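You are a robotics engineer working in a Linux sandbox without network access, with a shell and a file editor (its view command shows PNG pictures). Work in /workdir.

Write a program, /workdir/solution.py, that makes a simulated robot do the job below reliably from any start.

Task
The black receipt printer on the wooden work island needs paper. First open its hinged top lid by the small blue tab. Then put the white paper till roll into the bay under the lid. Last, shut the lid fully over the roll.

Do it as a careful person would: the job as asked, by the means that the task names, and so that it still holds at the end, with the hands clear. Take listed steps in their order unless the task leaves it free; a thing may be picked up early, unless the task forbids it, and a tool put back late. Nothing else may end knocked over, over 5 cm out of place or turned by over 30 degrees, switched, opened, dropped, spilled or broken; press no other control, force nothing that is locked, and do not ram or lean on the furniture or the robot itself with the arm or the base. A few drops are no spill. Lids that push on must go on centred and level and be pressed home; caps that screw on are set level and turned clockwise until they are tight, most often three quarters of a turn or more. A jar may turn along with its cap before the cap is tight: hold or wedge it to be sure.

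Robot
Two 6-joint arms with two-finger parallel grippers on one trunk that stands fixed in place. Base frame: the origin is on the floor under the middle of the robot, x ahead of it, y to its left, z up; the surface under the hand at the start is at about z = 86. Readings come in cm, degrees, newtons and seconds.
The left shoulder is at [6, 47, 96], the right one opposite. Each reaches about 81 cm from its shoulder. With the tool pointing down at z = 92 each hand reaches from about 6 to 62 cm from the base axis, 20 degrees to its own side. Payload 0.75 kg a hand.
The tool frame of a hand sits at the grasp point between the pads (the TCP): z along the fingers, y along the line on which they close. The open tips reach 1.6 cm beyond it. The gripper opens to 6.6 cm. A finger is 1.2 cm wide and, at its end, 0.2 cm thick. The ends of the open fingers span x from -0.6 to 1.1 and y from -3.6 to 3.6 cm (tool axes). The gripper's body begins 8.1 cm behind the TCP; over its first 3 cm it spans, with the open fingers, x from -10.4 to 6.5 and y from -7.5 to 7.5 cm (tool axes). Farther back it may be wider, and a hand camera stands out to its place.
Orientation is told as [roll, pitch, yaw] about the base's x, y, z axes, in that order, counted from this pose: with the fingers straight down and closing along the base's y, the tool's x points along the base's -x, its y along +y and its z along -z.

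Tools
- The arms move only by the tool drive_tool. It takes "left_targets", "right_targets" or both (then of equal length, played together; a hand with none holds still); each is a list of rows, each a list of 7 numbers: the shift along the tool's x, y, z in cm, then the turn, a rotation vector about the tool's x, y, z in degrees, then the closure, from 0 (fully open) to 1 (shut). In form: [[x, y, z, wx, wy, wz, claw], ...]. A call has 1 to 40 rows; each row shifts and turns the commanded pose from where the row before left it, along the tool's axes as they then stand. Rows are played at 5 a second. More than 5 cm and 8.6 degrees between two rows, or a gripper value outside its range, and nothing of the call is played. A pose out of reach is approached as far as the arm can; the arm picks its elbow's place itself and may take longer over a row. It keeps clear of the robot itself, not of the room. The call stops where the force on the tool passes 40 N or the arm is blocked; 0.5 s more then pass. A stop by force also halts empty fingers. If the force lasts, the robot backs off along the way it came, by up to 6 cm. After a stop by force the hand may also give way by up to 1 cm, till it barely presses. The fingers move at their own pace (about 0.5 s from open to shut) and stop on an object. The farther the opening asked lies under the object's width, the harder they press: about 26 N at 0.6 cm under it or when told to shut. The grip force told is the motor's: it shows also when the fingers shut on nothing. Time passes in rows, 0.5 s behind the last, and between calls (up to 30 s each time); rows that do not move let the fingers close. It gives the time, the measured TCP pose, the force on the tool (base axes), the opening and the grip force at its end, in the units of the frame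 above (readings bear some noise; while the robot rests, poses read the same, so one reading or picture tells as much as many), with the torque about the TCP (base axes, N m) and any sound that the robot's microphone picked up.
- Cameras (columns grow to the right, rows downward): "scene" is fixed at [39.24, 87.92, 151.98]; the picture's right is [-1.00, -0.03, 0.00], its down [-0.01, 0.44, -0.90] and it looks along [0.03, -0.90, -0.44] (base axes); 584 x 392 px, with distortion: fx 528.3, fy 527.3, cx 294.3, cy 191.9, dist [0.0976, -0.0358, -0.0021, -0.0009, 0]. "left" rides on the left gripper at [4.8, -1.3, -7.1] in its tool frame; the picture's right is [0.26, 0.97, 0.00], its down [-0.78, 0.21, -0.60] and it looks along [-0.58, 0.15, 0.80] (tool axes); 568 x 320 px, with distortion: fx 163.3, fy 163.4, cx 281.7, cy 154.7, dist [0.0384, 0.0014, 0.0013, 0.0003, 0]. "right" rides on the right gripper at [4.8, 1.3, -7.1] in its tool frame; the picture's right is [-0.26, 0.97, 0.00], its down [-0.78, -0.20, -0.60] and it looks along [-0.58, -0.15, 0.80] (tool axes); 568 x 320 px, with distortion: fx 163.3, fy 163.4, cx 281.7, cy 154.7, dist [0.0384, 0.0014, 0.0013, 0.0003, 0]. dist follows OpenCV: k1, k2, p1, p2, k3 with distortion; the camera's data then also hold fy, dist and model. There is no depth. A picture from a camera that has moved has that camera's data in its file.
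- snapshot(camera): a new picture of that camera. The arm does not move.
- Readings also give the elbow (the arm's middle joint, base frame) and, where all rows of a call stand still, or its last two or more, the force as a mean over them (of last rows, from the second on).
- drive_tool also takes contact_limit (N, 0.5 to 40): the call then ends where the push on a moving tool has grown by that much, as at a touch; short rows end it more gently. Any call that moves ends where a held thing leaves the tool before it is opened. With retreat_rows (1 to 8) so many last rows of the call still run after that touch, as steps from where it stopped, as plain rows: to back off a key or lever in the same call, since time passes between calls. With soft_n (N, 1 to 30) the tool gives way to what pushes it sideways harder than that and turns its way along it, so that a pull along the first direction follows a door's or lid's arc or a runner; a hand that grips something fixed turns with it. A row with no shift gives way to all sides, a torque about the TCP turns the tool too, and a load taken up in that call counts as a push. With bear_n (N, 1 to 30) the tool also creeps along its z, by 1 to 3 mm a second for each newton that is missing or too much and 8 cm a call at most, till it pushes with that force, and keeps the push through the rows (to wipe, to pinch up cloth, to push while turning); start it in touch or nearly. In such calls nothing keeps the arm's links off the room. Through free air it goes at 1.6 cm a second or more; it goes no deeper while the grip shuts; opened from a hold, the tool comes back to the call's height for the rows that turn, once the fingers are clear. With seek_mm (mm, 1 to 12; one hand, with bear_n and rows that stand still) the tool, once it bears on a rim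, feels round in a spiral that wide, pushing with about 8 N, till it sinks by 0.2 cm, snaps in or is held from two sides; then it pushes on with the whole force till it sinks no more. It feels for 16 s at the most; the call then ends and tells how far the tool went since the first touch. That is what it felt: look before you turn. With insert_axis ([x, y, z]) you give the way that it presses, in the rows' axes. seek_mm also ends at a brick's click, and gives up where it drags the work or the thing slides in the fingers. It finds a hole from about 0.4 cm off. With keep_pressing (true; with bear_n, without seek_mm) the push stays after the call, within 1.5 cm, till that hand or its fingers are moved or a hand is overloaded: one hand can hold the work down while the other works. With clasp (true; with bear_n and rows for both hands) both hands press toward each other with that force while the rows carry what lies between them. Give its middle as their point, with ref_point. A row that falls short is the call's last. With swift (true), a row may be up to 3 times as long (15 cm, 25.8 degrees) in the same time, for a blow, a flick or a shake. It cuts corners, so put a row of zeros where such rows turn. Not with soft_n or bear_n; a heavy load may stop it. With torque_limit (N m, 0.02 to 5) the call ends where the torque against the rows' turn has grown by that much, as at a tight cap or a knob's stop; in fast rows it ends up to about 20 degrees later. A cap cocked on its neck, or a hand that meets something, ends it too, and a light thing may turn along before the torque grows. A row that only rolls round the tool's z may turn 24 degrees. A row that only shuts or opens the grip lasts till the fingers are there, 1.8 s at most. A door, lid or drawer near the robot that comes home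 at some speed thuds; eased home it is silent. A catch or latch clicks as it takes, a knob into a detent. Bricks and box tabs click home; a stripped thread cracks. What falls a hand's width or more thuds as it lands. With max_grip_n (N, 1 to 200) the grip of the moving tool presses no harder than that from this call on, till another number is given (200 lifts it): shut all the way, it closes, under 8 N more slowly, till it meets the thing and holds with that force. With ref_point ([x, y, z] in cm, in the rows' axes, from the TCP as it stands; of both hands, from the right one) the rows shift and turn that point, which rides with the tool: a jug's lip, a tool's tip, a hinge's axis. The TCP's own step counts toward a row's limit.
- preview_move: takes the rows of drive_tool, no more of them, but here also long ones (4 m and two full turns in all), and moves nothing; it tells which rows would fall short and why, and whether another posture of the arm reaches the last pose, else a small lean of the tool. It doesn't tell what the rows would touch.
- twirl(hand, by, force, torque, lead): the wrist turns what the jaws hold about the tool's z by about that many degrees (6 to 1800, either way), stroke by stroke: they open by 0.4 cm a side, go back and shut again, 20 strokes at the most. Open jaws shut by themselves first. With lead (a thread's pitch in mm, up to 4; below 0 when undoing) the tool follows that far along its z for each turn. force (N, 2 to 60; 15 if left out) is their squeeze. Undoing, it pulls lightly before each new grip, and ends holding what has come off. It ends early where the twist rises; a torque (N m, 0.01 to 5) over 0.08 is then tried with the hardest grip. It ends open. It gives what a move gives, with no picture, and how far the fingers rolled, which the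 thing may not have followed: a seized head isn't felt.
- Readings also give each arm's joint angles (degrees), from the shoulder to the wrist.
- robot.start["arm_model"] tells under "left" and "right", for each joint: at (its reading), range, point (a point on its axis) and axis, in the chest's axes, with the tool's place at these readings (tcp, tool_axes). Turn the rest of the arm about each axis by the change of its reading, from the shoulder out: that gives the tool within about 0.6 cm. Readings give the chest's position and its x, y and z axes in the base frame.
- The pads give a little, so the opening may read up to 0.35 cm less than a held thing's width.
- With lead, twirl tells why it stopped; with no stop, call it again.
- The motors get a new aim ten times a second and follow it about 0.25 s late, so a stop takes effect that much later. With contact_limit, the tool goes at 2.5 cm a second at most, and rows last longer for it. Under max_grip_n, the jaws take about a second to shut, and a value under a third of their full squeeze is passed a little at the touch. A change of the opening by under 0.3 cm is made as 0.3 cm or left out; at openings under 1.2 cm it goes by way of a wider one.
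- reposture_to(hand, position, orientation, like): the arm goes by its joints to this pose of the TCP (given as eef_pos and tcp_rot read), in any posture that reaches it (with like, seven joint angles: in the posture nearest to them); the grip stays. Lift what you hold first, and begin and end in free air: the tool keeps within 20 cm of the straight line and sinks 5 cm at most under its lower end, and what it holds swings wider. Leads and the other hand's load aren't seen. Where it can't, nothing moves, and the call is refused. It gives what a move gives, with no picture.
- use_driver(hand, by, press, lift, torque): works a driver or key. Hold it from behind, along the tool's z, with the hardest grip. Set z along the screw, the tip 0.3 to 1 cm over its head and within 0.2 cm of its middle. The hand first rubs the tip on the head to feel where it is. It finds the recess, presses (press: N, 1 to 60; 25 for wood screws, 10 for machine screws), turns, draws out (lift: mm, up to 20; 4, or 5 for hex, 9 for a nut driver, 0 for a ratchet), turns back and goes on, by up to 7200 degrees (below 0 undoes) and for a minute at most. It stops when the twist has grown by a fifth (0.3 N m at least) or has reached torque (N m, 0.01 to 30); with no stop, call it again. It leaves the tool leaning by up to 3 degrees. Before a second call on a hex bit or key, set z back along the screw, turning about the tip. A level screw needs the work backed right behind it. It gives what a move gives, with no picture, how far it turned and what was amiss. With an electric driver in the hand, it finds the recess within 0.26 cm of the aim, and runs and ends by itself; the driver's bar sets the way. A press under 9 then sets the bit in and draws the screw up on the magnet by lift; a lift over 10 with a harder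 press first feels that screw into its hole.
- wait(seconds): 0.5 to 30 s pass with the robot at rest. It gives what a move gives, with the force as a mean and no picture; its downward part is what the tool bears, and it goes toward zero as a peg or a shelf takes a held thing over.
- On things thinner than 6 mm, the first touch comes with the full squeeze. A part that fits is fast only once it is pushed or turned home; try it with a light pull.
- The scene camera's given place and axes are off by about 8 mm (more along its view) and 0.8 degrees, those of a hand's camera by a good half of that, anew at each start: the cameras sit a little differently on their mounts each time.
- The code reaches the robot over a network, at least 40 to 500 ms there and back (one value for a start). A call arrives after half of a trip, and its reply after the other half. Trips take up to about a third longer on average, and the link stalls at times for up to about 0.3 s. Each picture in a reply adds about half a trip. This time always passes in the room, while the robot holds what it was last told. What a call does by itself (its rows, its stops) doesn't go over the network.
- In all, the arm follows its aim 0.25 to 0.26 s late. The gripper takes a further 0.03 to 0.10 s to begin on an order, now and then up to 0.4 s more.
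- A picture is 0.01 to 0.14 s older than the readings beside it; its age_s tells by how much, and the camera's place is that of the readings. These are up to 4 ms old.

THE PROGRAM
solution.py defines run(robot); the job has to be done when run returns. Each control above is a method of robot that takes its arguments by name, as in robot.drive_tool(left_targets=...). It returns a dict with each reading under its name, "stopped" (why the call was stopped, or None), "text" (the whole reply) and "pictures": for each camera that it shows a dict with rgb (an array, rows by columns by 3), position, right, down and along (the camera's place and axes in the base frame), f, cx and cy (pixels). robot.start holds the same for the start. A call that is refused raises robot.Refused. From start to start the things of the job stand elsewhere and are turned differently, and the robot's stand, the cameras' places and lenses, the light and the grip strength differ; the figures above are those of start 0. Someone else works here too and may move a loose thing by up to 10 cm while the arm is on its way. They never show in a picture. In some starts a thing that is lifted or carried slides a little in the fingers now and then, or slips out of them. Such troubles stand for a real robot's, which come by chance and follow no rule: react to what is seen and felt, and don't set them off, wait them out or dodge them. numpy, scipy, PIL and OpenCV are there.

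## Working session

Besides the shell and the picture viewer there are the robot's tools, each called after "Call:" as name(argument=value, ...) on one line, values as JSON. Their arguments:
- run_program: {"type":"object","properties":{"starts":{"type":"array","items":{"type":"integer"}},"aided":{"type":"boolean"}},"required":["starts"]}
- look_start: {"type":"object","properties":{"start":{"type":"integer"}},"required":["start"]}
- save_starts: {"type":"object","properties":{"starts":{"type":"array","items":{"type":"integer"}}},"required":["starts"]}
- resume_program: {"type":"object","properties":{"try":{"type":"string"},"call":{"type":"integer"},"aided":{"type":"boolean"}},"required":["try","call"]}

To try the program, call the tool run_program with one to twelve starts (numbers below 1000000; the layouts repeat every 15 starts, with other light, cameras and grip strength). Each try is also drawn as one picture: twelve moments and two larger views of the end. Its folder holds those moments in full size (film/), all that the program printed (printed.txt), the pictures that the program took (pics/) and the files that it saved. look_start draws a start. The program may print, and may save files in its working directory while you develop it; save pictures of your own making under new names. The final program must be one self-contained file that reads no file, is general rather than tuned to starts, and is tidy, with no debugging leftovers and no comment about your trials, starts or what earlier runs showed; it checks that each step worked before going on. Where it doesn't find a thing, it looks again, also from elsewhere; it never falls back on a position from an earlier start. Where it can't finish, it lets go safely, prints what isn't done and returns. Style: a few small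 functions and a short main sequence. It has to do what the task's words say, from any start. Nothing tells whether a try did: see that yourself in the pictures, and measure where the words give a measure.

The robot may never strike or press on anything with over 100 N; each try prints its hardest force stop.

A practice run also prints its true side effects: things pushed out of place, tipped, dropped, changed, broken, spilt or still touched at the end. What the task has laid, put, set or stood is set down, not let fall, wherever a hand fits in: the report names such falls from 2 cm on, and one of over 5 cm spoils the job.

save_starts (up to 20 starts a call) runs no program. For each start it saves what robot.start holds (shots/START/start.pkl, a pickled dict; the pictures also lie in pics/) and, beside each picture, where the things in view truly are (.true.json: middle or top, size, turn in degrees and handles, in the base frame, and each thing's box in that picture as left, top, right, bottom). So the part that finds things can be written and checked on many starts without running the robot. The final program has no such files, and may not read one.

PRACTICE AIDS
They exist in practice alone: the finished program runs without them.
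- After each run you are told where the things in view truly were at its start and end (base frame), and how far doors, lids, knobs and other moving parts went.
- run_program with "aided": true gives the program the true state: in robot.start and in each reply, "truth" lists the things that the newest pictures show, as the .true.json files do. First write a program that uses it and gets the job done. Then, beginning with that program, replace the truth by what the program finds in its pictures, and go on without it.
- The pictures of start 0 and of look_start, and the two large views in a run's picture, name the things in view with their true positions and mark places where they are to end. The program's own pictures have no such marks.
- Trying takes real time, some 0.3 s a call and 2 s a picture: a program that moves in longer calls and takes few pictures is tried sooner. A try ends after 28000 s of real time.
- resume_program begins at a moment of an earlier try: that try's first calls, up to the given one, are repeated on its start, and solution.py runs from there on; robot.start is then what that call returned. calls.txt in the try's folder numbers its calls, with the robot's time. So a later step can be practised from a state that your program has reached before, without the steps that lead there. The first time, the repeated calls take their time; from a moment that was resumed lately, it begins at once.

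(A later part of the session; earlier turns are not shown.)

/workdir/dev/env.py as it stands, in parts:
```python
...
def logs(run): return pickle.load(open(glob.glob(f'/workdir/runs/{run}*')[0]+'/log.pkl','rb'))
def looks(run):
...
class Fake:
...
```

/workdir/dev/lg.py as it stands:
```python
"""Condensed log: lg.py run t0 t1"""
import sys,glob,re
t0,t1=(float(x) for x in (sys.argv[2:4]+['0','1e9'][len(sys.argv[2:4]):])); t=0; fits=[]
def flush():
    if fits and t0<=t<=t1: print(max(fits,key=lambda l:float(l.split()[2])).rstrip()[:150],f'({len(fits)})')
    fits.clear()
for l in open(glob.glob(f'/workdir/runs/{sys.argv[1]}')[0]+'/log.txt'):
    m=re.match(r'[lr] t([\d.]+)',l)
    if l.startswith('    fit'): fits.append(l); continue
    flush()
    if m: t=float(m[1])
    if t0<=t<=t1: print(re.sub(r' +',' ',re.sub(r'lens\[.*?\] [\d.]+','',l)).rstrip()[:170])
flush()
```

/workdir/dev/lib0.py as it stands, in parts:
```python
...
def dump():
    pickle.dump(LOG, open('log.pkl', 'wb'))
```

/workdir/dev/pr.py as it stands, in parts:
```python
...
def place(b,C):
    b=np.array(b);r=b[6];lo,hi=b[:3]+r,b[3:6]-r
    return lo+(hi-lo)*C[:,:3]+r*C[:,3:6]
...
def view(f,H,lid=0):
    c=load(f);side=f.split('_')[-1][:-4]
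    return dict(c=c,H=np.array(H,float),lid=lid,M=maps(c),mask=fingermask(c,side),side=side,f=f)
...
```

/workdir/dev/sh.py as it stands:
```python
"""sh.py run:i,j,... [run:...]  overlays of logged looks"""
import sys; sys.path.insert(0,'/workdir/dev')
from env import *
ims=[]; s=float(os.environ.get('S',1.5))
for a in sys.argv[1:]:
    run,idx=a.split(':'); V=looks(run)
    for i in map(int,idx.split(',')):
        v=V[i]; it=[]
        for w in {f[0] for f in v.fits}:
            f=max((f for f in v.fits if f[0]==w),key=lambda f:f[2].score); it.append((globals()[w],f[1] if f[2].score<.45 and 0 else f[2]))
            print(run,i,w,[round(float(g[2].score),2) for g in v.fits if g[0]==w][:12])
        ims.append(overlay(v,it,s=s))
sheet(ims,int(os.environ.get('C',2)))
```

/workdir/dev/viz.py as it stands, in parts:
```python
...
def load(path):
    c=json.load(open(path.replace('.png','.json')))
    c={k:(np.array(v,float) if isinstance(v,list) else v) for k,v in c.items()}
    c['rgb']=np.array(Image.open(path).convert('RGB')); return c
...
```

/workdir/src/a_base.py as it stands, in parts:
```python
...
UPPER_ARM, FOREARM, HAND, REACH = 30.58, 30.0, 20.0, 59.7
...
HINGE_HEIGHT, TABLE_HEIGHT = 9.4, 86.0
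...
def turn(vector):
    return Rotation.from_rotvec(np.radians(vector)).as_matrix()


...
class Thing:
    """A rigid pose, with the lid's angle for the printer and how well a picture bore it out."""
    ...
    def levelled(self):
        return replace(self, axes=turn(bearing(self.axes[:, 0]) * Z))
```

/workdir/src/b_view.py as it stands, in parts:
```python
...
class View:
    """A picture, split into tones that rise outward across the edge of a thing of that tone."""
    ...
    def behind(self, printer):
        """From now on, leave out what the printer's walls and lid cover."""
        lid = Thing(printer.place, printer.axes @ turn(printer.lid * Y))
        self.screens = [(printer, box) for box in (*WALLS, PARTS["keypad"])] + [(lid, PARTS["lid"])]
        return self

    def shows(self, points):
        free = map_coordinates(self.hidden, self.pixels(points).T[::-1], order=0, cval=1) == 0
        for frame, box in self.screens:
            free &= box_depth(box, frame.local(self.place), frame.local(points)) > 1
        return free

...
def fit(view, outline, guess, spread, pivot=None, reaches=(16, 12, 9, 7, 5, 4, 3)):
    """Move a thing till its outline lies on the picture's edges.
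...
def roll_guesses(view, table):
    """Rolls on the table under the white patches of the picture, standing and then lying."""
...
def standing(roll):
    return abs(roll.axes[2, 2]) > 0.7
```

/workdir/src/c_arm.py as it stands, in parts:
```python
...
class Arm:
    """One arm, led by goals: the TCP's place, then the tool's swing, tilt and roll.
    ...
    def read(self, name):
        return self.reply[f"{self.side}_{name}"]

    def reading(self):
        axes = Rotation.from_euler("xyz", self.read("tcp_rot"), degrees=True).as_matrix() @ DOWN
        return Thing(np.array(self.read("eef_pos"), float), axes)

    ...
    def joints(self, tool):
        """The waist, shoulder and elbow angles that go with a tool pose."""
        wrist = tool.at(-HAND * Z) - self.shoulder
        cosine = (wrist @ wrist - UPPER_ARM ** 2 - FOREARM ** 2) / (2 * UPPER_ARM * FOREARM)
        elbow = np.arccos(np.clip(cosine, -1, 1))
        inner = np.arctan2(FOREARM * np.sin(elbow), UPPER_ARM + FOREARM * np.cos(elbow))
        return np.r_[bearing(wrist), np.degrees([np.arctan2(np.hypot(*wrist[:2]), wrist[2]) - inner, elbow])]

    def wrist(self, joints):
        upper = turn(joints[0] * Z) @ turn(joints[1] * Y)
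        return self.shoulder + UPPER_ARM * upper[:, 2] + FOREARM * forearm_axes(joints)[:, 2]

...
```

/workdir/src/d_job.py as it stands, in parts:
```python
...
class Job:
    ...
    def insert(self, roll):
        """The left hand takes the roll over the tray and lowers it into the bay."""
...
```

```bash
cd /workdir && python3 dev/lg.py 016_start2 55 230 | cut -c1-150 | grep -v "^ cal" | grep -B7 -A1 FAILED | head -70;  python3 dev/lg.py 016_start3 55 200 | cut -c1-150 | grep -v "^ cal" | grep -B6 -A1 FAILED | head -40
```

```text
    fit roll 0.67 at[ 50.65 -23.57  89.61] d[-0.38 -0.19  0.74] r[ 0. -0.  0.] lid 0.0 (4)
r t63.9 n4 goal[ 47.3 -25.4 101.1 0. 20. 0. ] err[-0.16 -0.21 -0.55] F[-12. -6. -5.] o6.59 q[94. -4. 56.]
 look right #7 lid:93.7[66.1, 5.8, 103.2] roll:[51.4, -23.6, 88.8]0
    fit roll 0.69 at[ 50.67 -23.51  89.74] d[-0.21 -0.14  0.86] r[ 0. -0.  0.] lid 0.0 (4)
r t66.2 n5 goal[ 47.3 -25.3 96.2 0. 20. 0. ] err[-0.21 -0.12 -0.82] F[1. 2. 7.] o6.59 q[100. -4. 48.]
 look right #8 lid:93.7[66.1, 5.8, 103.2] roll:[46.1, -18.9, 88.8]0
    fit roll 0.45 at[ 45.62 -18.71  89.8 ] d[ 1.85 -1.13  0.92] r[-0.  0. -0.] lid 0.0 (1)
!!! FAILED the roll is not where it was
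r t69.2 n9 goal[ 45.3 -26.4 102.8 0. 20. 0. ] err[0.56 0.25 0.02] F[-1. 1. -8.] o6.59 q[95. -4. 58.]
--
l t111.2 n23 goal[ 35.5 2.6 103.4 0. 24. 0. ] err[-0.16 0.17 -0.2 ] F[-10. 16. -5.] o6.6 q[72. 3. 64.]
 look left #15 lid:93.7[66.1, 5.8, 103.2] roll:[41.5, -4.5, 88.8]0
    fit prin 0.83 at[64.36  7.15 95.7 ] d[-0.21 -1.97  1.1 ] r[-2.3 -2.3 -1.6] lid 93.5 (14)
    fit roll 0.55 at[40.3  -3.93 89.31] d[0.01 0.06 0.44] r[-0. -0. -0.] lid 0.0 (7)
l t114.7 n2 goal[ 38. -0.6 102. 0. 27. 0. ] err[-0.44 0.14 -0.5 ] F[-10. 17. -3.] o6.6 q[66. 1. 61.]
 look left #16 lid:93.7[66.1, 5.8, 103.2] roll:[41.5, -4.5, 88.8]0
    fit roll 0.54 at[40.33 -3.76 89.43] d[-0.01  0.05  0.55] r[-0. -0. -0.] lid 0.0 (2)
!!! FAILED the roll is not where it was
l t118.3 n8 goal[ 36.3 1.9 108.3 0. 27. 0. ] err[ 0.36 -0.45 -0.18] F[-0. 0. -8.] o6.6 q[62. 1. 70.]
--
l t155.7 n11 goal[ 43.5 5.3 102.2 -14.2 27. 0. ] err[ 0.02 -0.07 -0.3 ] F[ 17. -16. 1.] o6.1 q[68. 9. 60.]
 look left #22 lid:93.7[66.1, 5.8, 103.2] roll:[44.4, 4.7, 98.4]0
    fit prin 0.79 at[64.73  6.31 95.86] d[ 0.01 -0.04 -0.08] r[0.7 0.5 0. ] lid 94.5 (7)
l t159.7 n13 goal[ 57.4 5.4 101.9 -14.2 32. 0. ] err[-0.01 0.18 -0.36] F[-27. 18. -10.] o6.1 q[33. 11. 67.]
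l t160.8 n2 goal[ 57.4 5.4 101.9 -14.2 32. 0. ] err[ 0.01 -0.04 -0.02] F[-27. 20. -9.] o6.07 q[31. 11. 68.]
 look left #23 lid:93.7[66.1, 5.8, 103.2] roll:[58.3, 4.9, 98.4]7
    fit prin 0.89 at[64.91  6.13 95.5 ] d[ 0.12 -0.   -0.02] r[-0.4 -0.3  0.2] lid 91.6 (5)
!!! FAILED the left arm stopped: stopped in row 10 (left hand): the force on the tool passed its limit at 40 N (the readings are from after the stop);
l t164.5 n10 goal[ 57.4 5.4 97.2 -14.2 34. 0. ] err[ 0.04 0.02 -0.53] F[ 18. -12. 5.] o6.07 q[32. 12. 67.] ['stops so far: 1, the hardest at 40 N', 's
l t69.2 n27 goal[ 38.6 -8.3 102.2 0. 29.5 0. ] err[-0.22 0.04 -0.73] F[-17. 30. -10.] o6.59 q[40. 0. 67.]
 look left #7 lid:94.1[66.1, 5.8, 103.2] roll:[39.3, -12.2, 88.8]0
    fit roll 0.66 at[ 39.96 -10.84  89.48] d[-0.65  1.    0.03] r[-0.  0. -0.] lid 0.0 (8)
l t72.0 n4 goal[38. -7.3 97.2 0. 29.5 0. ] err[ 0.15 -0.02 -0.73] F[ 16. -29. 2.] o6.59 q[55. 1. 56.]
 look left #8 lid:94.1[66.1, 5.8, 103.2] roll:[39.3, -12.2, 88.8]0
    fit roll 0.54 at[ 39.99 -10.88  89.41] d[ 0.03 -0.04 -0.06] r[-0. -0. -0.] lid 0.0 (2)
!!! FAILED the roll is not where it was
l t74.8 n9 goal[ 36.3 -4.4 103.3 0. 29.5 0. ] err[ 0.18 -0.31 0.09] F[ 14. -23. 4.] o6.59 q[58. 0. 60.]
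--
l t92.9 n27 goal[ 39. -8.5 102. 0. 30.5 0. ] err[-0.05 0.03 -0.37] F[-15. 28. -9.] o6.59 q[40. 1. 66.]
 look left #11 lid:94.1[66.1, 5.8, 103.2] roll:[39.3, -12.2, 88.8]0
    fit roll 0.71 at[ 39.9  -10.86  89.48] d[-1.11  1.25  0.15] r[-0.  0. -0.] lid 0.0 (9)
l t95.5 n4 goal[37.9 -7.3 97.2 0. 30.5 0. ] err[ 0.08 0.13 -0.15] F[ 16. -28. 3.] o6.59 q[58. 0. 53.]
 look left #12 lid:94.1[66.1, 5.8, 103.2] roll:[39.3, -12.2, 88.8]0
    fit roll 0.54 at[ 40.   -10.92  89.41] d[ 0.1  -0.06 -0.06] r[-0. -0. -0.] lid 0.0 (2)
!!! FAILED the roll is not where it was
l t98.5 n8 goal[ 36.2 -4.2 103.2 0. 30.5 0. ] err[ 0.01 -0.18 0.06] F[ 14. -24. 4.] o6.59 q[62. 0. 57.]
--
l t127.0 n1 goal[38.6 -8.3 92. 0. 31. 0. ] err[ 0.33 -0.31 0.66] F[-14. 25. -3.] o6.59 q[58. 1. 46.]
l t128.0 n2 goal[38.6 -8.3 92. 0. 31. 0. ] err[ 0.09 -0. 0.03] F[ 16. -27. -1.] o6.59 q[60. 0. 46.]
l t129.9 n7 goal[ 40. -10.9 92. 0. 31. 0. ] err[0.01 0.04 0.32] F[-17. 30. -4.] o6.59 q[44. 1. 53.]
l t130.9 n2 goal[ 40. -10.9 92. 0. 31. 0. ] err[-0.19 0.22 -0.53] F[ 5. -8. 6.] o6.59 q[45. 0. 53.]
l t131.9 n2 goal[ 40. -10.9 92. 0. 31. 0. ] err[ 0.09 -0.22 0.07] F[-17. 30. -3.] o6.59 q[42. 0. 54.]
l t133.2 n3 goal[ 40. -10.9 92. 0. 31. 0. ] err[ 0.16 -0.32 0.09] F[ 2. -3. 4.] o6.03 q[42. 0. 54.]
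!!! FAILED the left arm stopped: stopped in row 4 (left hand): the force on the tool passed its limit at 40 N (the readings are from after the stop); 
l t134.5 n7 goal[ 40. -10.9 95.5 0. 31. 0. ] err[-0.14 0.06 -2.69] F[-6. 11. -0.] o6.03 q[43. 0. 55.] ['stops so far: 1, the hardest at 40 N', 'stoppe
l t137.7 n13 goal[ 39.9 -10.9 101.9 0. 35. 0. ] err[-0.07 0.05 1.26] F[-18. 32. -12.] o6.03 q[34. 1. 62.] ['stops so far: 1, the hardest at 40 N']
!!! FAILED the left arm stopped: stopped in row 3 (left hand): the force on the tool passed its limit at 40 N (the readings are from after the stop); 
l t138.8 n8 goal[ 42.7 -4.2 103.2 0. 35. 0. ] err[-2.7 -6.47 0.57] F[-17. 31. -12.] o6.03 q[36. 1. 60.] ['stops so far: 2, the hardest at 40 N', 'stop
l t140.0 nhome goal[ 44.4 -3.4 103.7 0. 0. 0. ] err[0. 0. 0.] F[-20. 21. -12.] o6.03 q[42. 0. 67.] ['stops so far: 3, the hardest at 41 N', 'stopped (
 scene #18 lid:94.1[66.1, 5.8, 103.2] roll:[43.1, -5.1, 100.1]1
    fit prin 0.74 at[66.85  7.08 95.37] d[ 0.04  0.01 -0.  ] r[ 0.  -0.   0.1] lid 92.7 (7)
!!! FAILED the left arm stopped: out of reach
l t142.9 n18 goal[ 52.2 12.7 103.4 0. 24. 0. ] err[-10.9 -10.37 -1.75] F[-5. 6. 1.] o6.03 q[ 13. 1. 108.] ['left hand out of reach, approached as far 
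--
l t182.2 n1 goal[40.3 -0.4 97.3 0. 26.5 0. ] err[ 2.54 -4.37 7.32] F[ 5. -7. 3.] o6.59 q[ 2. 0. 92.] ['stops so far: 3, the hardest at 41 N']
l t183.0 n1 goal[40.3 -0.4 97.3 0. 26.5 0. ] err[ 2.54 -4.37 7.34] F[ 4. -7. 2.] o6.59 q[ 2. 0. 92.] ['stops so far: 3, the hardest at 41 N']
l t183.8 n1 goal[40.3 -0.4 97.3 0. 26.5 0. ] err[ 2.54 -4.37 7.35] F[ 5. -6. 3.] o6.59 q[ 2. 0. 92.] ['stops so far: 3, the hardest at 41 N']
l t184.5 n1 goal[40.3 -0.4 97.3 0. 26.5 0. ] err[ 2.54 -4.36 7.36] F[ 5. -6. 2.] o6.59 q[ 2. 0. 92.] ['stops so far: 3, the hardest at 41 N']
 look left #23 lid:94.1[66.1, 5.8, 103.2] roll:[41.9, -5.0, 88.8]0
```

```bash
cd /workdir && cat > dev/fr2.py <<'E'
import sys; sys.path.insert(0,'/workdir/dev')
from env import *
for run in sys.argv[1:]:
    L=logs(run); print(run)
    for l in L:
        if l['kind']!='drive' or l['r']['stopped'] or l['side']!='left': continue
        r=l['r']; s=l['side']; a=Arm(Fake(),s); a.reply=r
        if r['t']>float(os.environ.get('T',135)): break
        t=a.reading(); q=a.joints(t); qc=a.joints(Thing(*l['cmd']))
        F=np.array(r[s+'_wrist_force']); T=np.array(r[s+'_wrist_torque'])
        ax=turn(q[0]*Z)[:,1]; el=a.shoulder+UPPER_ARM*(turn(q[0]*Z)@turn(q[1]*Y))[:,2]; w=a.wrist(q)
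        tau=[ (T+np.cross((t.place-p)/100,F))@x for p,x in ((a.shoulder,Z),(a.shoulder,ax),(el,ax),(w,ax))]
        print(f"t{r['t']:.0f} q{q.round(0)} lever {np.hypot(*(w-a.shoulder)[:2]):.0f} lag{(qc-q).round(2)} tau{np.round(tau,2)} |F|{np.linalg.norm(F):.0f} o{a.read('opening')}")
E
python3 dev/fr2.py 016_start3
```

```text
016_start3
t13 q[-43.  32.  54.] lever 46 lag[-0.09  0.36 -0.78] tau[-0.23  2.3   6.74  4.99] |F|23 o6.59
t19 q[-28.  25. 112.] lever 33 lag[ 0.23  0.5  -0.41] tau[-1.53 -2.48  1.88 -0.12] |F|14 o6.59
t30 q[-30.  31. 107.] lever 36 lag[-0.13  0.31 -0.68] tau[-0.91 -2.32  2.01 -0.11] |F|14 o6.59
t31 q[-30.  31. 107.] lever 36 lag[-0.17 -1.8  -0.36] tau[-0.23  4.89  4.26  1.8 ] |F|9 o6.59
t33 q[-33.  39.  93.] lever 42 lag[-0.16  0.47 -0.67] tau[-1.42 -2.54  2.44 -0.3 ] |F|18 o6.59
t38 q[-32.  36.  92.] lever 42 lag[ 0.21  0.44 -0.45] tau[-2.12 -3.4   1.76 -0.59] |F|18 o6.59
t44 q[-31.  45.  56.] lever 51 lag[ 0.05  0.21 -0.61] tau[ 0.78 -2.87  1.81 -0.39] |F|25 o6.59
t46 q[-35.  20.  91.] lever 39 lag[ 0.02 -1.97  0.14] tau[ 1.65  4.47 -1.17  0.16] |F|19 o6.59
t55 q[-0. -7. 80.] lever 25 lag[ 0.15 -1.4  -0.94] tau[-0.17  2.48  2.17 -0.89] |F|10 o6.59
t69 q[-61.  53.  29.] lever 54 lag[-0.   -0.06 -1.53] tau[-0.17  4.45  8.15  6.53] |F|35 o6.59
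t72 q[-61.  50.  44.] lever 53 lag[ 0.09 -3.28  0.41] tau[-0.03 -0.85 -6.92 -5.61] |F|33 o6.59
t75 q[-61.  41.  47.] lever 50 lag[ 0.01 -2.9   0.14] tau[ 0.35 -0.97 -6.31 -5.35] |F|27 o6.59
t76 q[-61.  42.  40.] lever 50 lag[-0.02 -0.38 -0.68] tau[0.26 3.84 7.85 5.6 ] |F|30 o6.59
t77 q[-61.  42.  40.] lever 50 lag[-0.01 -0.59 -0.1 ] tau[0.01 3.46 7.38 5.35] |F|29 o6.59
t79 q[-0. -7. 79.] lever 25 lag[ 0.19 -1.42  0.11] tau[-0.33  0.02 -4.47 -3.09] |F|17 o6.59
t93 q[-60.  54.  28.] lever 54 lag[-0.03 -0.21 -1.33] tau[0.29 4.41 7.89 6.45] |F|33 o6.59
t96 q[-61.  48.  47.] lever 53 lag[-0.03 -2.97  0.02] tau[ 0.12 -1.46 -7.17 -5.34] |F|32 o6.59
t98 q[-61.  39.  51.] lever 49 lag[ 0.06 -2.71 -0.23] tau[ 0.46 -0.75 -6.52 -5.37] |F|28 o6.59
t100 q[-61.  40.  44.] lever 49 lag[ 0.07 -0.32 -0.87] tau[0.17 3.3  7.66 5.38] |F|29 o6.59
t101 q[-61.  40.  44.] lever 49 lag[ 0.09 -0.4  -0.65] tau[0.15 3.29 7.29 5.07] |F|27 o6.59
t103 q[-0. -7. 79.] lever 25 lag[ 0.33 -1.52  0.17] tau[-0.18 -0.2  -4.6  -2.97] |F|17 o6.59
t117 q[-60.  53.  29.] lever 54 lag[-0.07  0.38 -2.2 ] tau[-0.18  3.59  7.47  6.16] |F|34 o6.59
t119 q[-61.  48.  48.] lever 53 lag[-0.01 -2.99  0.36] tau[ 0.32 -1.99 -7.68 -5.53] |F|33 o6.59
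t122 q[-61.  51.  54.] lever 53 lag[ 0.03  0.05 -0.48] tau[-0.61 -3.65 -3.3  -1.18] |F|8 o6.59
t123 q[-61.  51.  52.] lever 53 lag[ 0.14 -0.05 -1.56] tau[-0.81  1.85  6.45  4.4 ] |F|25 o6.59
t124 q[-61.  50.  54.] lever 53 lag[ 0.07 -2.9   0.17] tau[ 0.01 -0.08 -6.11 -4.52] |F|29 o6.59
t125 q[-61.  50.  54.] lever 53 lag[-0.  -0.3 -0.2] tau[ 0.05 -1.64 -0.1   0.34] |F|5 o6.59
t126 q[-61.  51.  52.] lever 53 lag[-0.12 -0.46 -0.6 ] tau[-0.56  2.78  7.27  4.56] |F|27 o6.59
t127 q[-61.  53.  47.] lever 54 lag[-0.11 -0.41 -0.45] tau[-0.04  2.43  6.98  4.71] |F|29 o6.59
t128 q[-61.  53.  48.] lever 54 lag[-0.15 -3.37  0.85] tau[ 0.43 -0.53 -6.53 -4.96] |F|31 o6.59
t130 q[-61.  61.  33.] lever 57 lag[-0.18 -0.17 -1.11] tau[0.05 3.56 7.66 5.85] |F|35 o6.59
t131 q[-61.  61.  34.] lever 57 lag[-0.09 -0.16 -0.52] tau[ 0.3  -4.1  -3.81 -1.77] |F|11 o6.59
t132 q[-61.  62.  31.] lever 57 lag[-0.12 -0.4  -0.77] tau[0.04 3.54 7.56 5.99] |F|35 o6.59
t133 q[-61.  63.  30.] lever 57 lag[-0.14 -0.63 -0.36] tau[ 0.28 -2.36 -1.81 -0.62] |F|5 o6.03
```

```bash
cd /workdir && sed -i 's|tau=\[.*|tau=[np.cross((w-p)/100,F)@x for p,x in ((a.shoulder,Z),(a.shoulder,ax),(el,ax))]+[T@ax]|' dev/fr2.py && T=110 python3 dev/fr2.py 016_start3 && T=165 python3 dev/fr2.py 016_start2 | tail -22
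```

```text
016_start3
t13 q[-43.  32.  54.] lever 46 lag[-0.09  0.36 -0.78] tau[-0.24 -2.69  1.75  0.42] |F|23 o6.59
t19 q[-28.  25. 112.] lever 33 lag[ 0.23  0.5  -0.41] tau[-0.28 -2.36  2.    0.28] |F|14 o6.59
t30 q[-30.  31. 107.] lever 36 lag[-0.13  0.31 -0.68] tau[ 0.26 -2.22  2.11  0.28] |F|14 o6.59
t31 q[-30.  31. 107.] lever 36 lag[-0.17 -1.8  -0.36] tau[-0.11  3.09  2.45  0.22] |F|9 o6.59
t33 q[-33.  39.  93.] lever 42 lag[-0.16  0.47 -0.67] tau[ 0.33 -2.24  2.75 -0.23] |F|18 o6.59
t38 q[-32.  36.  92.] lever 42 lag[ 0.21  0.44 -0.45] tau[-0.3  -2.81  2.36  0.38] |F|18 o6.59
t44 q[-31.  45.  56.] lever 51 lag[ 0.05  0.21 -0.61] tau[ 1.45 -2.48  2.2  -0.27] |F|25 o6.59
t46 q[-35.  20.  91.] lever 39 lag[ 0.02 -1.97  0.14] tau[ 1.11  4.31 -1.34 -0.35] |F|19 o6.59
t55 q[-0. -7. 80.] lever 25 lag[ 0.15 -1.4  -0.94] tau[-0.22  3.37  3.06 -0.38] |F|10 o6.59
t69 q[-61.  53.  29.] lever 54 lag[-0.   -0.06 -1.53] tau[-0.08 -2.09  1.62 -0.32] |F|35 o6.59
t72 q[-61.  50.  44.] lever 53 lag[ 0.09 -3.28  0.41] tau[-0.09  4.76 -1.31  0.36] |F|33 o6.59
t75 q[-61.  41.  47.] lever 50 lag[ 0.01 -2.9   0.14] tau[ 0.31  4.37 -0.97 -0.36] |F|27 o6.59
t76 q[-61.  42.  40.] lever 50 lag[-0.02 -0.38 -0.68] tau[ 0.27 -1.76  2.25 -0.35] |F|30 o6.59
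t77 q[-61.  42.  40.] lever 50 lag[-0.01 -0.59 -0.1 ] tau[ 0.06 -1.89  2.03 -0.37] |F|29 o6.59
t79 q[-0. -7. 79.] lever 25 lag[ 0.19 -1.42  0.11] tau[-0.36  3.11 -1.39 -0.38] |F|17 o6.59
t93 q[-60.  54.  28.] lever 54 lag[-0.03 -0.21 -1.33] tau[ 0.26 -2.04  1.44  0.08] |F|33 o6.59
t96 q[-61.  48.  47.] lever 53 lag[-0.03 -2.97  0.02] tau[ 0.09  3.88 -1.83  0.39] |F|32 o6.59
t98 q[-61.  39.  51.] lever 49 lag[ 0.06 -2.71 -0.23] tau[ 0.34  4.61 -1.15 -0.34] |F|28 o6.59
t100 q[-61.  40.  44.] lever 49 lag[ 0.07 -0.32 -0.87] tau[ 0.18 -2.07  2.28 -0.34] |F|29 o6.59
t101 q[-61.  40.  44.] lever 49 lag[ 0.09 -0.4  -0.65] tau[ 0.16 -1.78  2.22 -0.32] |F|27 o6.59
t103 q[-0. -7. 79.] lever 25 lag[ 0.33 -1.52  0.17] tau[-0.18  2.77 -1.63 -0.35] |F|17 o6.59
t39 q[-32.  35.  94.] lever 41 lag[-0.05  0.2  -0.73] tau[-0.36 -2.1   2.24  0.39] |F|16 o6.6
t45 q[-31.  45.  56.] lever 51 lag[ 0.26 -0.04 -0.67] tau[ 0.1  -2.57  1.86 -0.35] |F|23 o6.6
t47 q[-34.  21.  90.] lever 39 lag[-0.05 -2.16  0.64] tau[ 0.64  3.74 -1.31 -0.39] |F|17 o6.6
t56 q[ 0. -7. 80.] lever 25 lag[-0.04 -1.37 -0.83] tau[-0.25  2.59  2.5  -0.41] |F|8 o6.6
t111 q[-54.  31.  61.] lever 46 lag[-0.2  -0.09 -0.72] tau[ 0.53 -2.34  1.67  0.35] |F|19 o6.6
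t115 q[-55.  38.  55.] lever 49 lag[ 0.02 -0.03 -1.44] tau[ 0.75 -3.14  1.12  0.42] |F|20 o6.6
t118 q[-55.  33.  50.] lever 46 lag[ 0.15 -2.68 -0.99] tau[-0.16  3.41  2.25 -0.35] |F|8 o6.6
t119 q[-55.  33.  50.] lever 46 lag[ 0.17 -2.74 -0.79] tau[ 0.08  4.33  2.58 -0.39] |F|9 o6.6
t120 q[-55.  33.  50.] lever 46 lag[ 0.18 -2.68 -0.73] tau[-0.39  4.02  2.14 -0.33] |F|7 o6.6
t122 q[-0. -7. 79.] lever 25 lag[ 0.25 -1.31  0.14] tau[-0.04  2.3  -1.52 -0.39] |F|15 o6.6
t137 q[-55.  40.  50.] lever 50 lag[-0.36 -0.04 -1.68] tau[ 0.21 -1.23  2.31  0.01] |F|23 o6.6
t140 q[-55.  39.  62.] lever 49 lag[ 0.28 -2.67 -0.34] tau[ 0.05  3.68 -1.7   0.37] |F|24 o6.6
t143 q[-55.  42.  66.] lever 49 lag[ 0.06 -0.13 -0.45] tau[-0.52 -2.82 -2.37  0.36] |F|8 o6.6
t144 q[-55.  42.  67.] lever 49 lag[-0.21 -2.55 -0.66] tau[ 0.59  3.89 -0.3  -0.  ] |F|15 o6.6
t146 q[-55.  44.  63.] lever 50 lag[ 0.11 -0.36 -1.11] tau[-0.16 -2.51  1.75  0.3 ] |F|20 o6.6
t147 q[-55.  44.  64.] lever 50 lag[ 0.13 -2.59 -0.36] tau[-0.49  3.55 -1.92  0.42] |F|24 o6.6
t149 q[-55.  50.  52.] lever 53 lag[ 0.07 -0.43 -0.65] tau[ 0.16 -2.35  2.15 -0.36] |F|25 o6.6
t151 q[-55.  50.  52.] lever 53 lag[ 0.11 -0.62 -0.33] tau[ 0.1  -2.72  0.87 -0.31] |F|17 o6.1
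t153 q[-55.  49.  48.] lever 53 lag[-0.21 -3.09 -0.86] tau[ 0.31  5.19  3.08 -0.36] |F|10 o6.1
t156 q[-45.  36.  57.] lever 48 lag[ 0.19 -2.83 -0.39] tau[ 0.06  5.16 -0.58 -0.39] |F|24 o6.1
t160 q[-35.  58.  22.] lever 55 lag[ 0.06 -0.65 -0.93] tau[-0.22 -1.48  1.25 -0.34] |F|34 o6.1
t161 q[-35.  59.  20.] lever 56 lag[-0.24 -0.66 -0.9 ] tau[ 0.23 -2.1   0.74 -0.28] |F|35 o6.07
```

```bash
cd /workdir && python3 dev/sh.py 016_start0:12,15,18 016_start3:8 016_start2:8,16
```

```text
016_start0 12 roll_outline [0.52, 0.51, 0.16, 0.0, 0.03, 0.0, 0.27, 0.14, 0.29, 0.31, 0.24, 0.19]
016_start0 15 roll_outline [0.53, 0.54, 0.0, 0.0, 0.0, 0.31, 0.0, 0.15, 0.11, 0.33, 0.26, 0.17]
016_start0 18 roll_outline [0.52, 0.52, 0.0, 0.0, 0.38, 0.0, 0.13, 0.0, 0.08, 0.11, 0.31, 0.16]
016_start3 8 roll_outline [0.54, 0.54, 0.0, 0.1, 0.22, 0.26, 0.18, 0.21, 0.2, 0.23, 0.0, 0.0]
016_start2 8 roll_outline [0.16, 0.45, 0.2, 0.26, 0.04, 0.26, 0.2, 0.27, 0.29, 0.09, 0.04, 0.04]
016_start2 16 roll_outline [0.53, 0.54, 0.0, 0.17, 0.0, 0.03, 0.13, 0.08, 0.0, 0.39, 0.21, 0.23]
```

View /workdir/tmp/m.png

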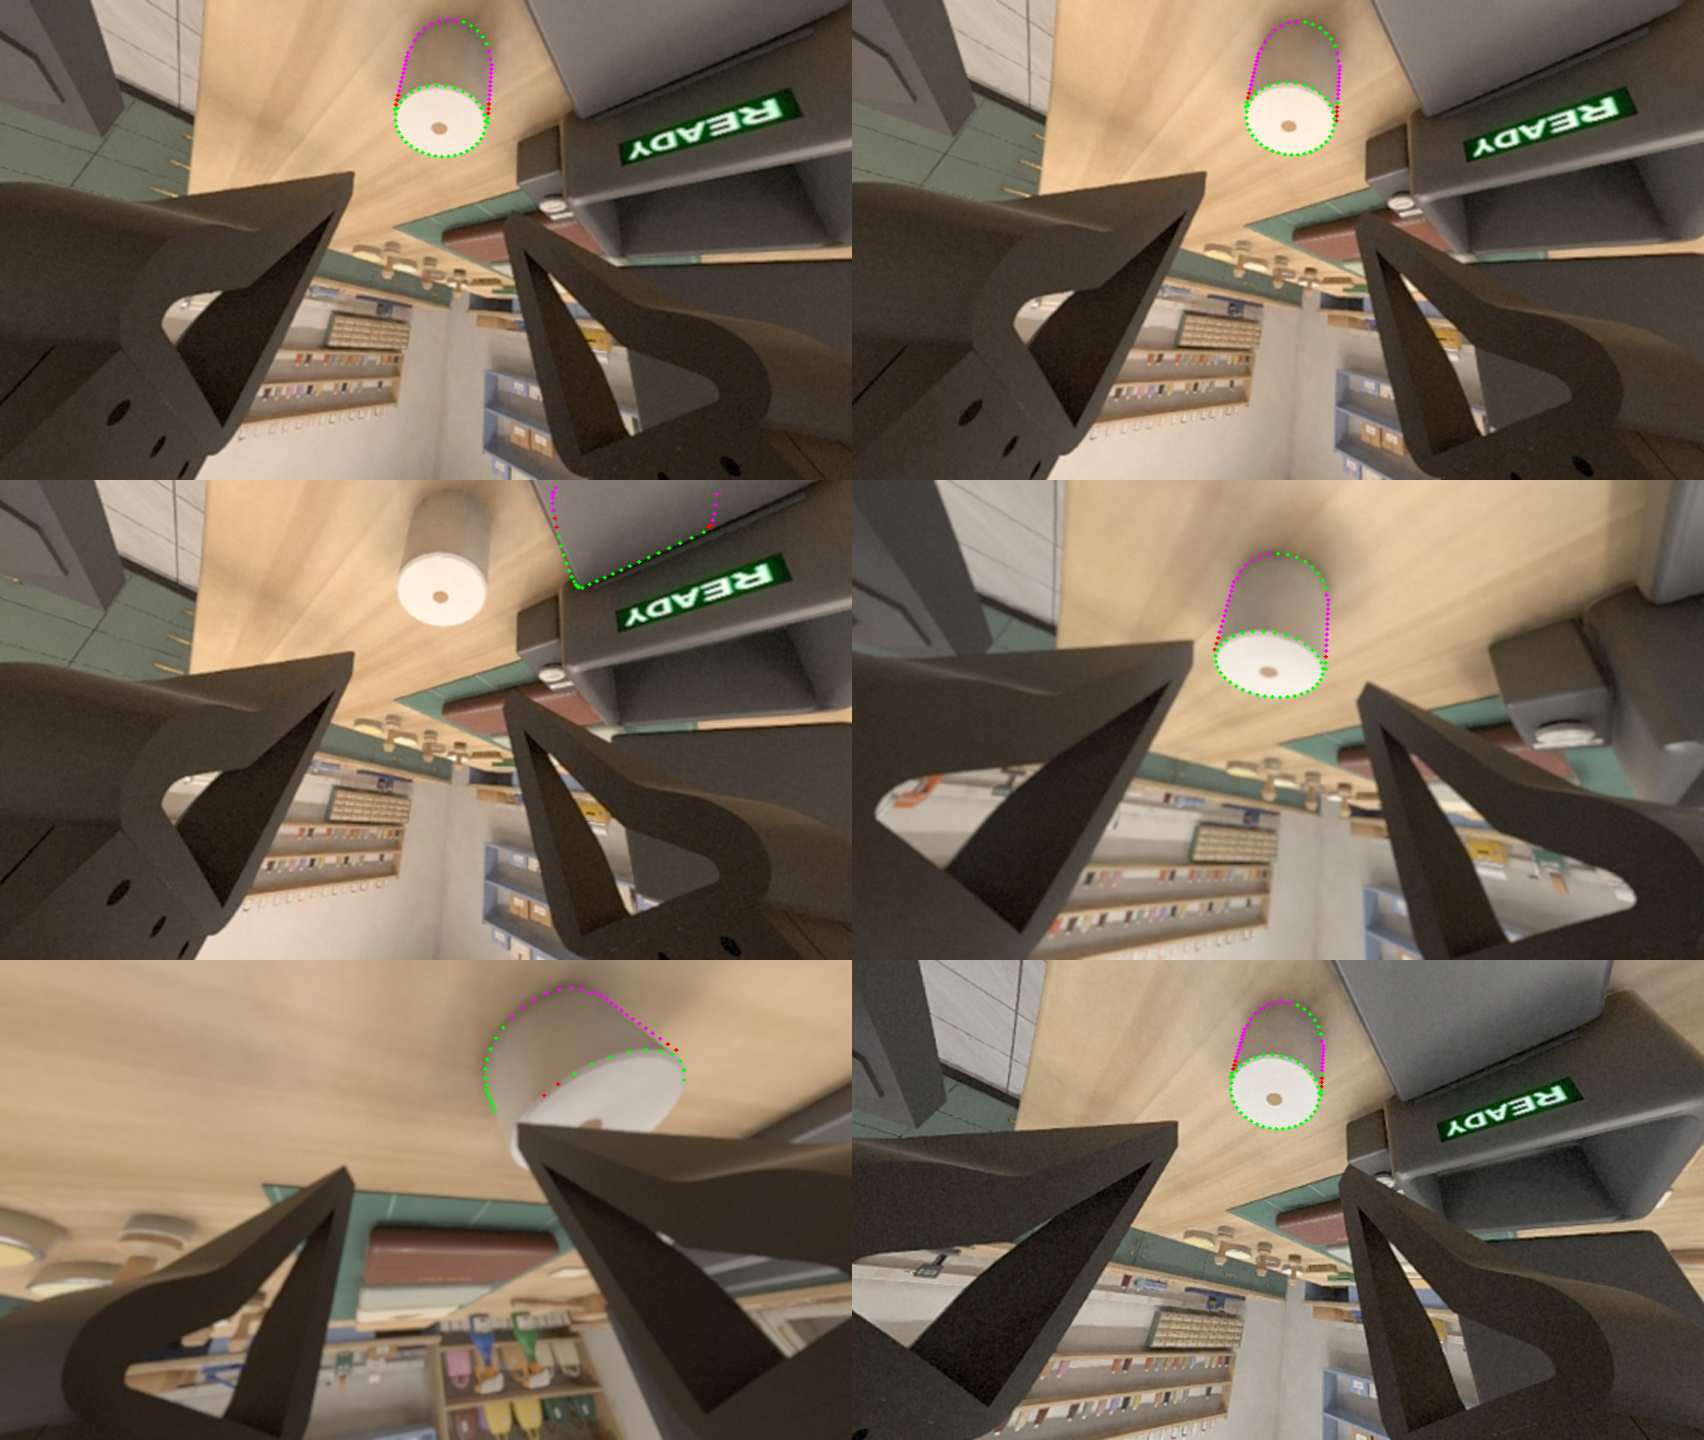

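```bash
cd /workdir && cat > dev/mkset.py <<'E'
"""Collect the looks that have the roll at rest and in view."""
import sys; sys.path.insert(0,'/workdir/dev')
from env import *
out=[]
for run in sorted(glob.glob('/workdir/runs/01[3-9]_*')+glob.glob('/workdir/runs/0[2-9]*')):
    try: L=pickle.load(open(run+'/log.pkl','rb'))
    except Exception: continue
    n=-1; printer=None; last=None
    for l in L:
        if l['kind']=='fit' and l['what']=='printer_outline' and l['thing']['score']>.7 and side=='scene': printer=Thing(**l['thing']).levelled()
        if l['kind']!='look': continue
        n+=1; side=l['side']; T={t['name']:t for t in l['r'].get('truth',[])}
        if printer is None or 'till roll' not in T or (side!='scene' and n<5): continue
        key=(side,*np.round(l['place']/3),*np.round(np.array(T['till roll']['centre'])/2))
        if any(o['key']==key and o['run']==run for o in out): continue
        out.append(dict(key=key,run=run,name=f"{run.split('/')[-1]}:{n}",side=side,pic=l['r']['pictures'][side],place=l['place'],axes=l['axes'],hidden=l['hidden'],roll=T['till roll'],lid=T.get('receipt printer lid',{}).get('now'),printer=vars(printer),opening=l['r'].get(side+'_opening',7)))
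pickle.dump(out,open('/workdir/tmp/set.pkl','wb')); print(len(out), out[5]['roll'])
E
python3 dev/mkset.py; python3 - <<'E'
import sys; sys.path.insert(0,'/workdir/dev')
from env import *
V=looks('016_start0')[12]; print(V.raw[20:110:6,262:270:1].tolist()[5]); 
for r in (30,45): print([tuple(int(x) for x in V.raw[r,c]) for c in range(262,282,2)])
print([tuple(int(x) for x in V.raw[80,c]) for c in range(258,330,4)])
V=looks('016_start12')[10]; print('floor',V.raw[20,480],V.raw[30,500],'wood',V.raw[60,200],'roll',V.raw[110,280])
E
```

```text
[[176, 137, 97], [173, 134, 95], [174, 136, 97], [174, 135, 97], [171, 133, 95], [172, 134, 96], [162, 125, 91], [143, 109, 77]]
[(182, 141, 101), (177, 138, 97), (173, 135, 96), (167, 130, 93), (158, 122, 88), (146, 112, 82), (122, 94, 67), (108, 82, 58), (109, 81, 59), (108, 81, 57)]
[(174, 135, 95), (170, 132, 94), (168, 130, 92), (163, 126, 92), (139, 105, 78), (126, 97, 71), (124, 94, 69), (126, 96, 69), (122, 93, 66), (121, 90, 65)]
[(222, 171, 118), (214, 171, 128), (243, 220, 195), (245, 221, 196), (242, 218, 192), (246, 222, 195), (245, 221, 193), (240, 216, 190), (244, 216, 188), (245, 218, 190), (242, 218, 191), (242, 216, 190), (240, 216, 188), (241, 216, 189), (241, 216, 189), (241, 218, 190), (229, 204, 176), (199, 153, 109)]
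floor [148 127 103] [157 136 113] wood [215 161 109] roll [248 222 192]Traceback (most recent call last):
  File "/workdir/dev/mkset.py", line 10, in <module>
    if l['kind']=='fit' and l['what']=='printer_outline' and l['thing']['score']>.7 and side=='scene': printer=Thing(**l['thing']).levelled()
                                                                                        ^^^^
NameError: name 'side' is not defined. Did you mean: 'slice'?
```

```bash
cd /workdir && sed -i 's/n=-1; printer=None; last=None/n=-1; printer=None; side=None/' dev/mkset.py && python3 dev/mkset.py && cat > dev/t_roll.py <<'E'
"""Scores of right and wrong roll fits on the collected looks."""
import sys; sys.path.insert(0,'/workdir/dev')
from env import *
from multiprocessing import Pool
S=pickle.load(open('/workdir/tmp/set.pkl','rb'))
def view(o):
    v=View(o['pic']); v.place,v.axes=o['place'],o['axes']; v.hidden=np.unpackbits(o['hidden'])[:v.hidden.size].reshape(v.hidden.shape); v.raw=o['pic']['rgb']
    p=Thing(**o['printer']); p.lid=float(o['lid'] or 0); v.behind(p); return v,p
def one(o):
    v,p=view(o); true=np.array(o['roll']['centre'])+[0,0,p.place[2]-95.4]
    if o['opening']<6.4 or true[2]>92.5 or o['roll'].get('tilt',0)>10: return
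    if not v.shows(true[None]+2.85*Z)[0]: vis=False
    else: vis=True
    F=[fit_roll(v,g) for g in roll_guesses(v,p.place[2]-HINGE_HEIGHT)]
    ok=lambda t: np.linalg.norm(t.place-true)<3.2
    good=max([t.score for t in F if ok(t) and standing(t)]+[0])
    wrong=max([t for t in F if not ok(t) and standing(t)]+[Thing(Z,np.eye(3))],key=lambda t:t.score)
    ly=max([t for t in F if not standing(t)]+[Thing(Z,np.eye(3))],key=lambda t:t.score)
    return o['name'],o['side'],vis,good,wrong.score,wrong.place,ly.score,ly.place,ok(ly)
if 'fit_roll' not in globals():
    def fit_roll(v,g): return fit(v,roll_outline,g,[2,2,1,0,0,0 if standing(g) else 20,0])
if __name__=='__main__':
    R=[r for r in Pool(2).map(one,S) if r]
    for sc in (0,1):
        Q=[r for r in R if (r[1]=='scene')==sc]
        print('scene' if sc else 'hand',len(Q),'good pct',np.percentile([r[3] for r in Q if r[2]],[0,5,10,25,50,90]))
        print('  low ',[(r[0],round(float(r[3]),2)) for r in sorted([r for r in Q if r[2]],key=lambda r:r[3])[:8]])
        print('  wrong',[(r[0],round(float(r[4]),2),r[5].round().tolist()) for r in sorted(Q,key=lambda r:-r[4])[:5]])
        print('  lying',[(r[0],round(float(r[6]),2),bool(r[8])) for r in sorted(Q,key=lambda r:-r[6])[:8]])
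E
time OMP_NUM_THREADS=1 OPENBLAS_NUM_THREADS=1 python3 dev/t_roll.py
```

```text
224 {'name': 'till roll', 'centre': [41.5, -5.6, 88.8], 'size': [6.2, 6.2, 5.7], 'yaw': -68.0, 'tilt': 0, 'foot_top_z': [86.0, 91.7]}
hand 148 good pct [0.   0.15 0.55 0.64 0.7  0.84]
  low  [('015_start13:8', 0.0), ('015_start13:9', 0.0), ('015_start13:10', 0.0), ('015_start13:14', 0.0), ('015_start13:20', 0.0), ('016_start0:58', 0.0), ('016_start10:17', 0.0), ('016_start0:12', 0.51)]
  wrong [('015_start13:20', 0.83, [56.0, 6.0, 89.0]), ('015_start13:14', 0.78, [56.0, 5.0, 90.0]), ('016_start0:58', 0.77, [57.0, 12.0, 89.0]), ('015_start13:10', 0.7, [35.0, -11.0, 89.0]), ('016_start0:38', 0.66, [70.0, -46.0, 87.0])]
  lying [('016_start2:42', 0.76, False), ('016_start12:15', 0.75, False), ('015_start13:20', 0.75, True), ('015_start5:6', 0.74, False), ('015_start5:26', 0.74, True), ('015_start1:12', 0.67, False), ('016_start0:47', 0.67, False), ('016_start2:45', 0.66, False)]
scene 25 good pct [0.   0.   0.01 0.72 0.78 0.89]
  low  [('015_start13:16', 0.0), ('016_start0:13', 0.0), ('016_start0:48', 0.0), ('016_start2:41', 0.03), ('016_start2:9', 0.72), ('016_start3:4', 0.72), ('016_start2:17', 0.73), ('016_start3:20', 0.73)]
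  wrong [('015_start13:16', 0.81, [56.0, 7.0, 89.0]), ('016_start0:48', 0.62, [58.0, 12.0, 88.0]), ('015_start1:4', 0.57, [42.0, 1.0, 88.0]), ('014_start1:4', 0.53, [42.0, 1.0, 88.0]), ('016_start10:19', 0.53, [42.0, 11.0, 87.0])]
  lying [('016_start10:4', 0.79, True), ('015_start13:16', 0.76, False), ('015_start13:4', 0.75, True), ('016_start10:19', 0.73, False), ('016_start12:9', 0.71, True), ('014_start1:4', 0.66, False), ('015_start5:22', 0.66, False), ('016_start0:4', 0.64, True)]
real	1m15.642s
user	2m24.274s
sys	0m0.477s
```

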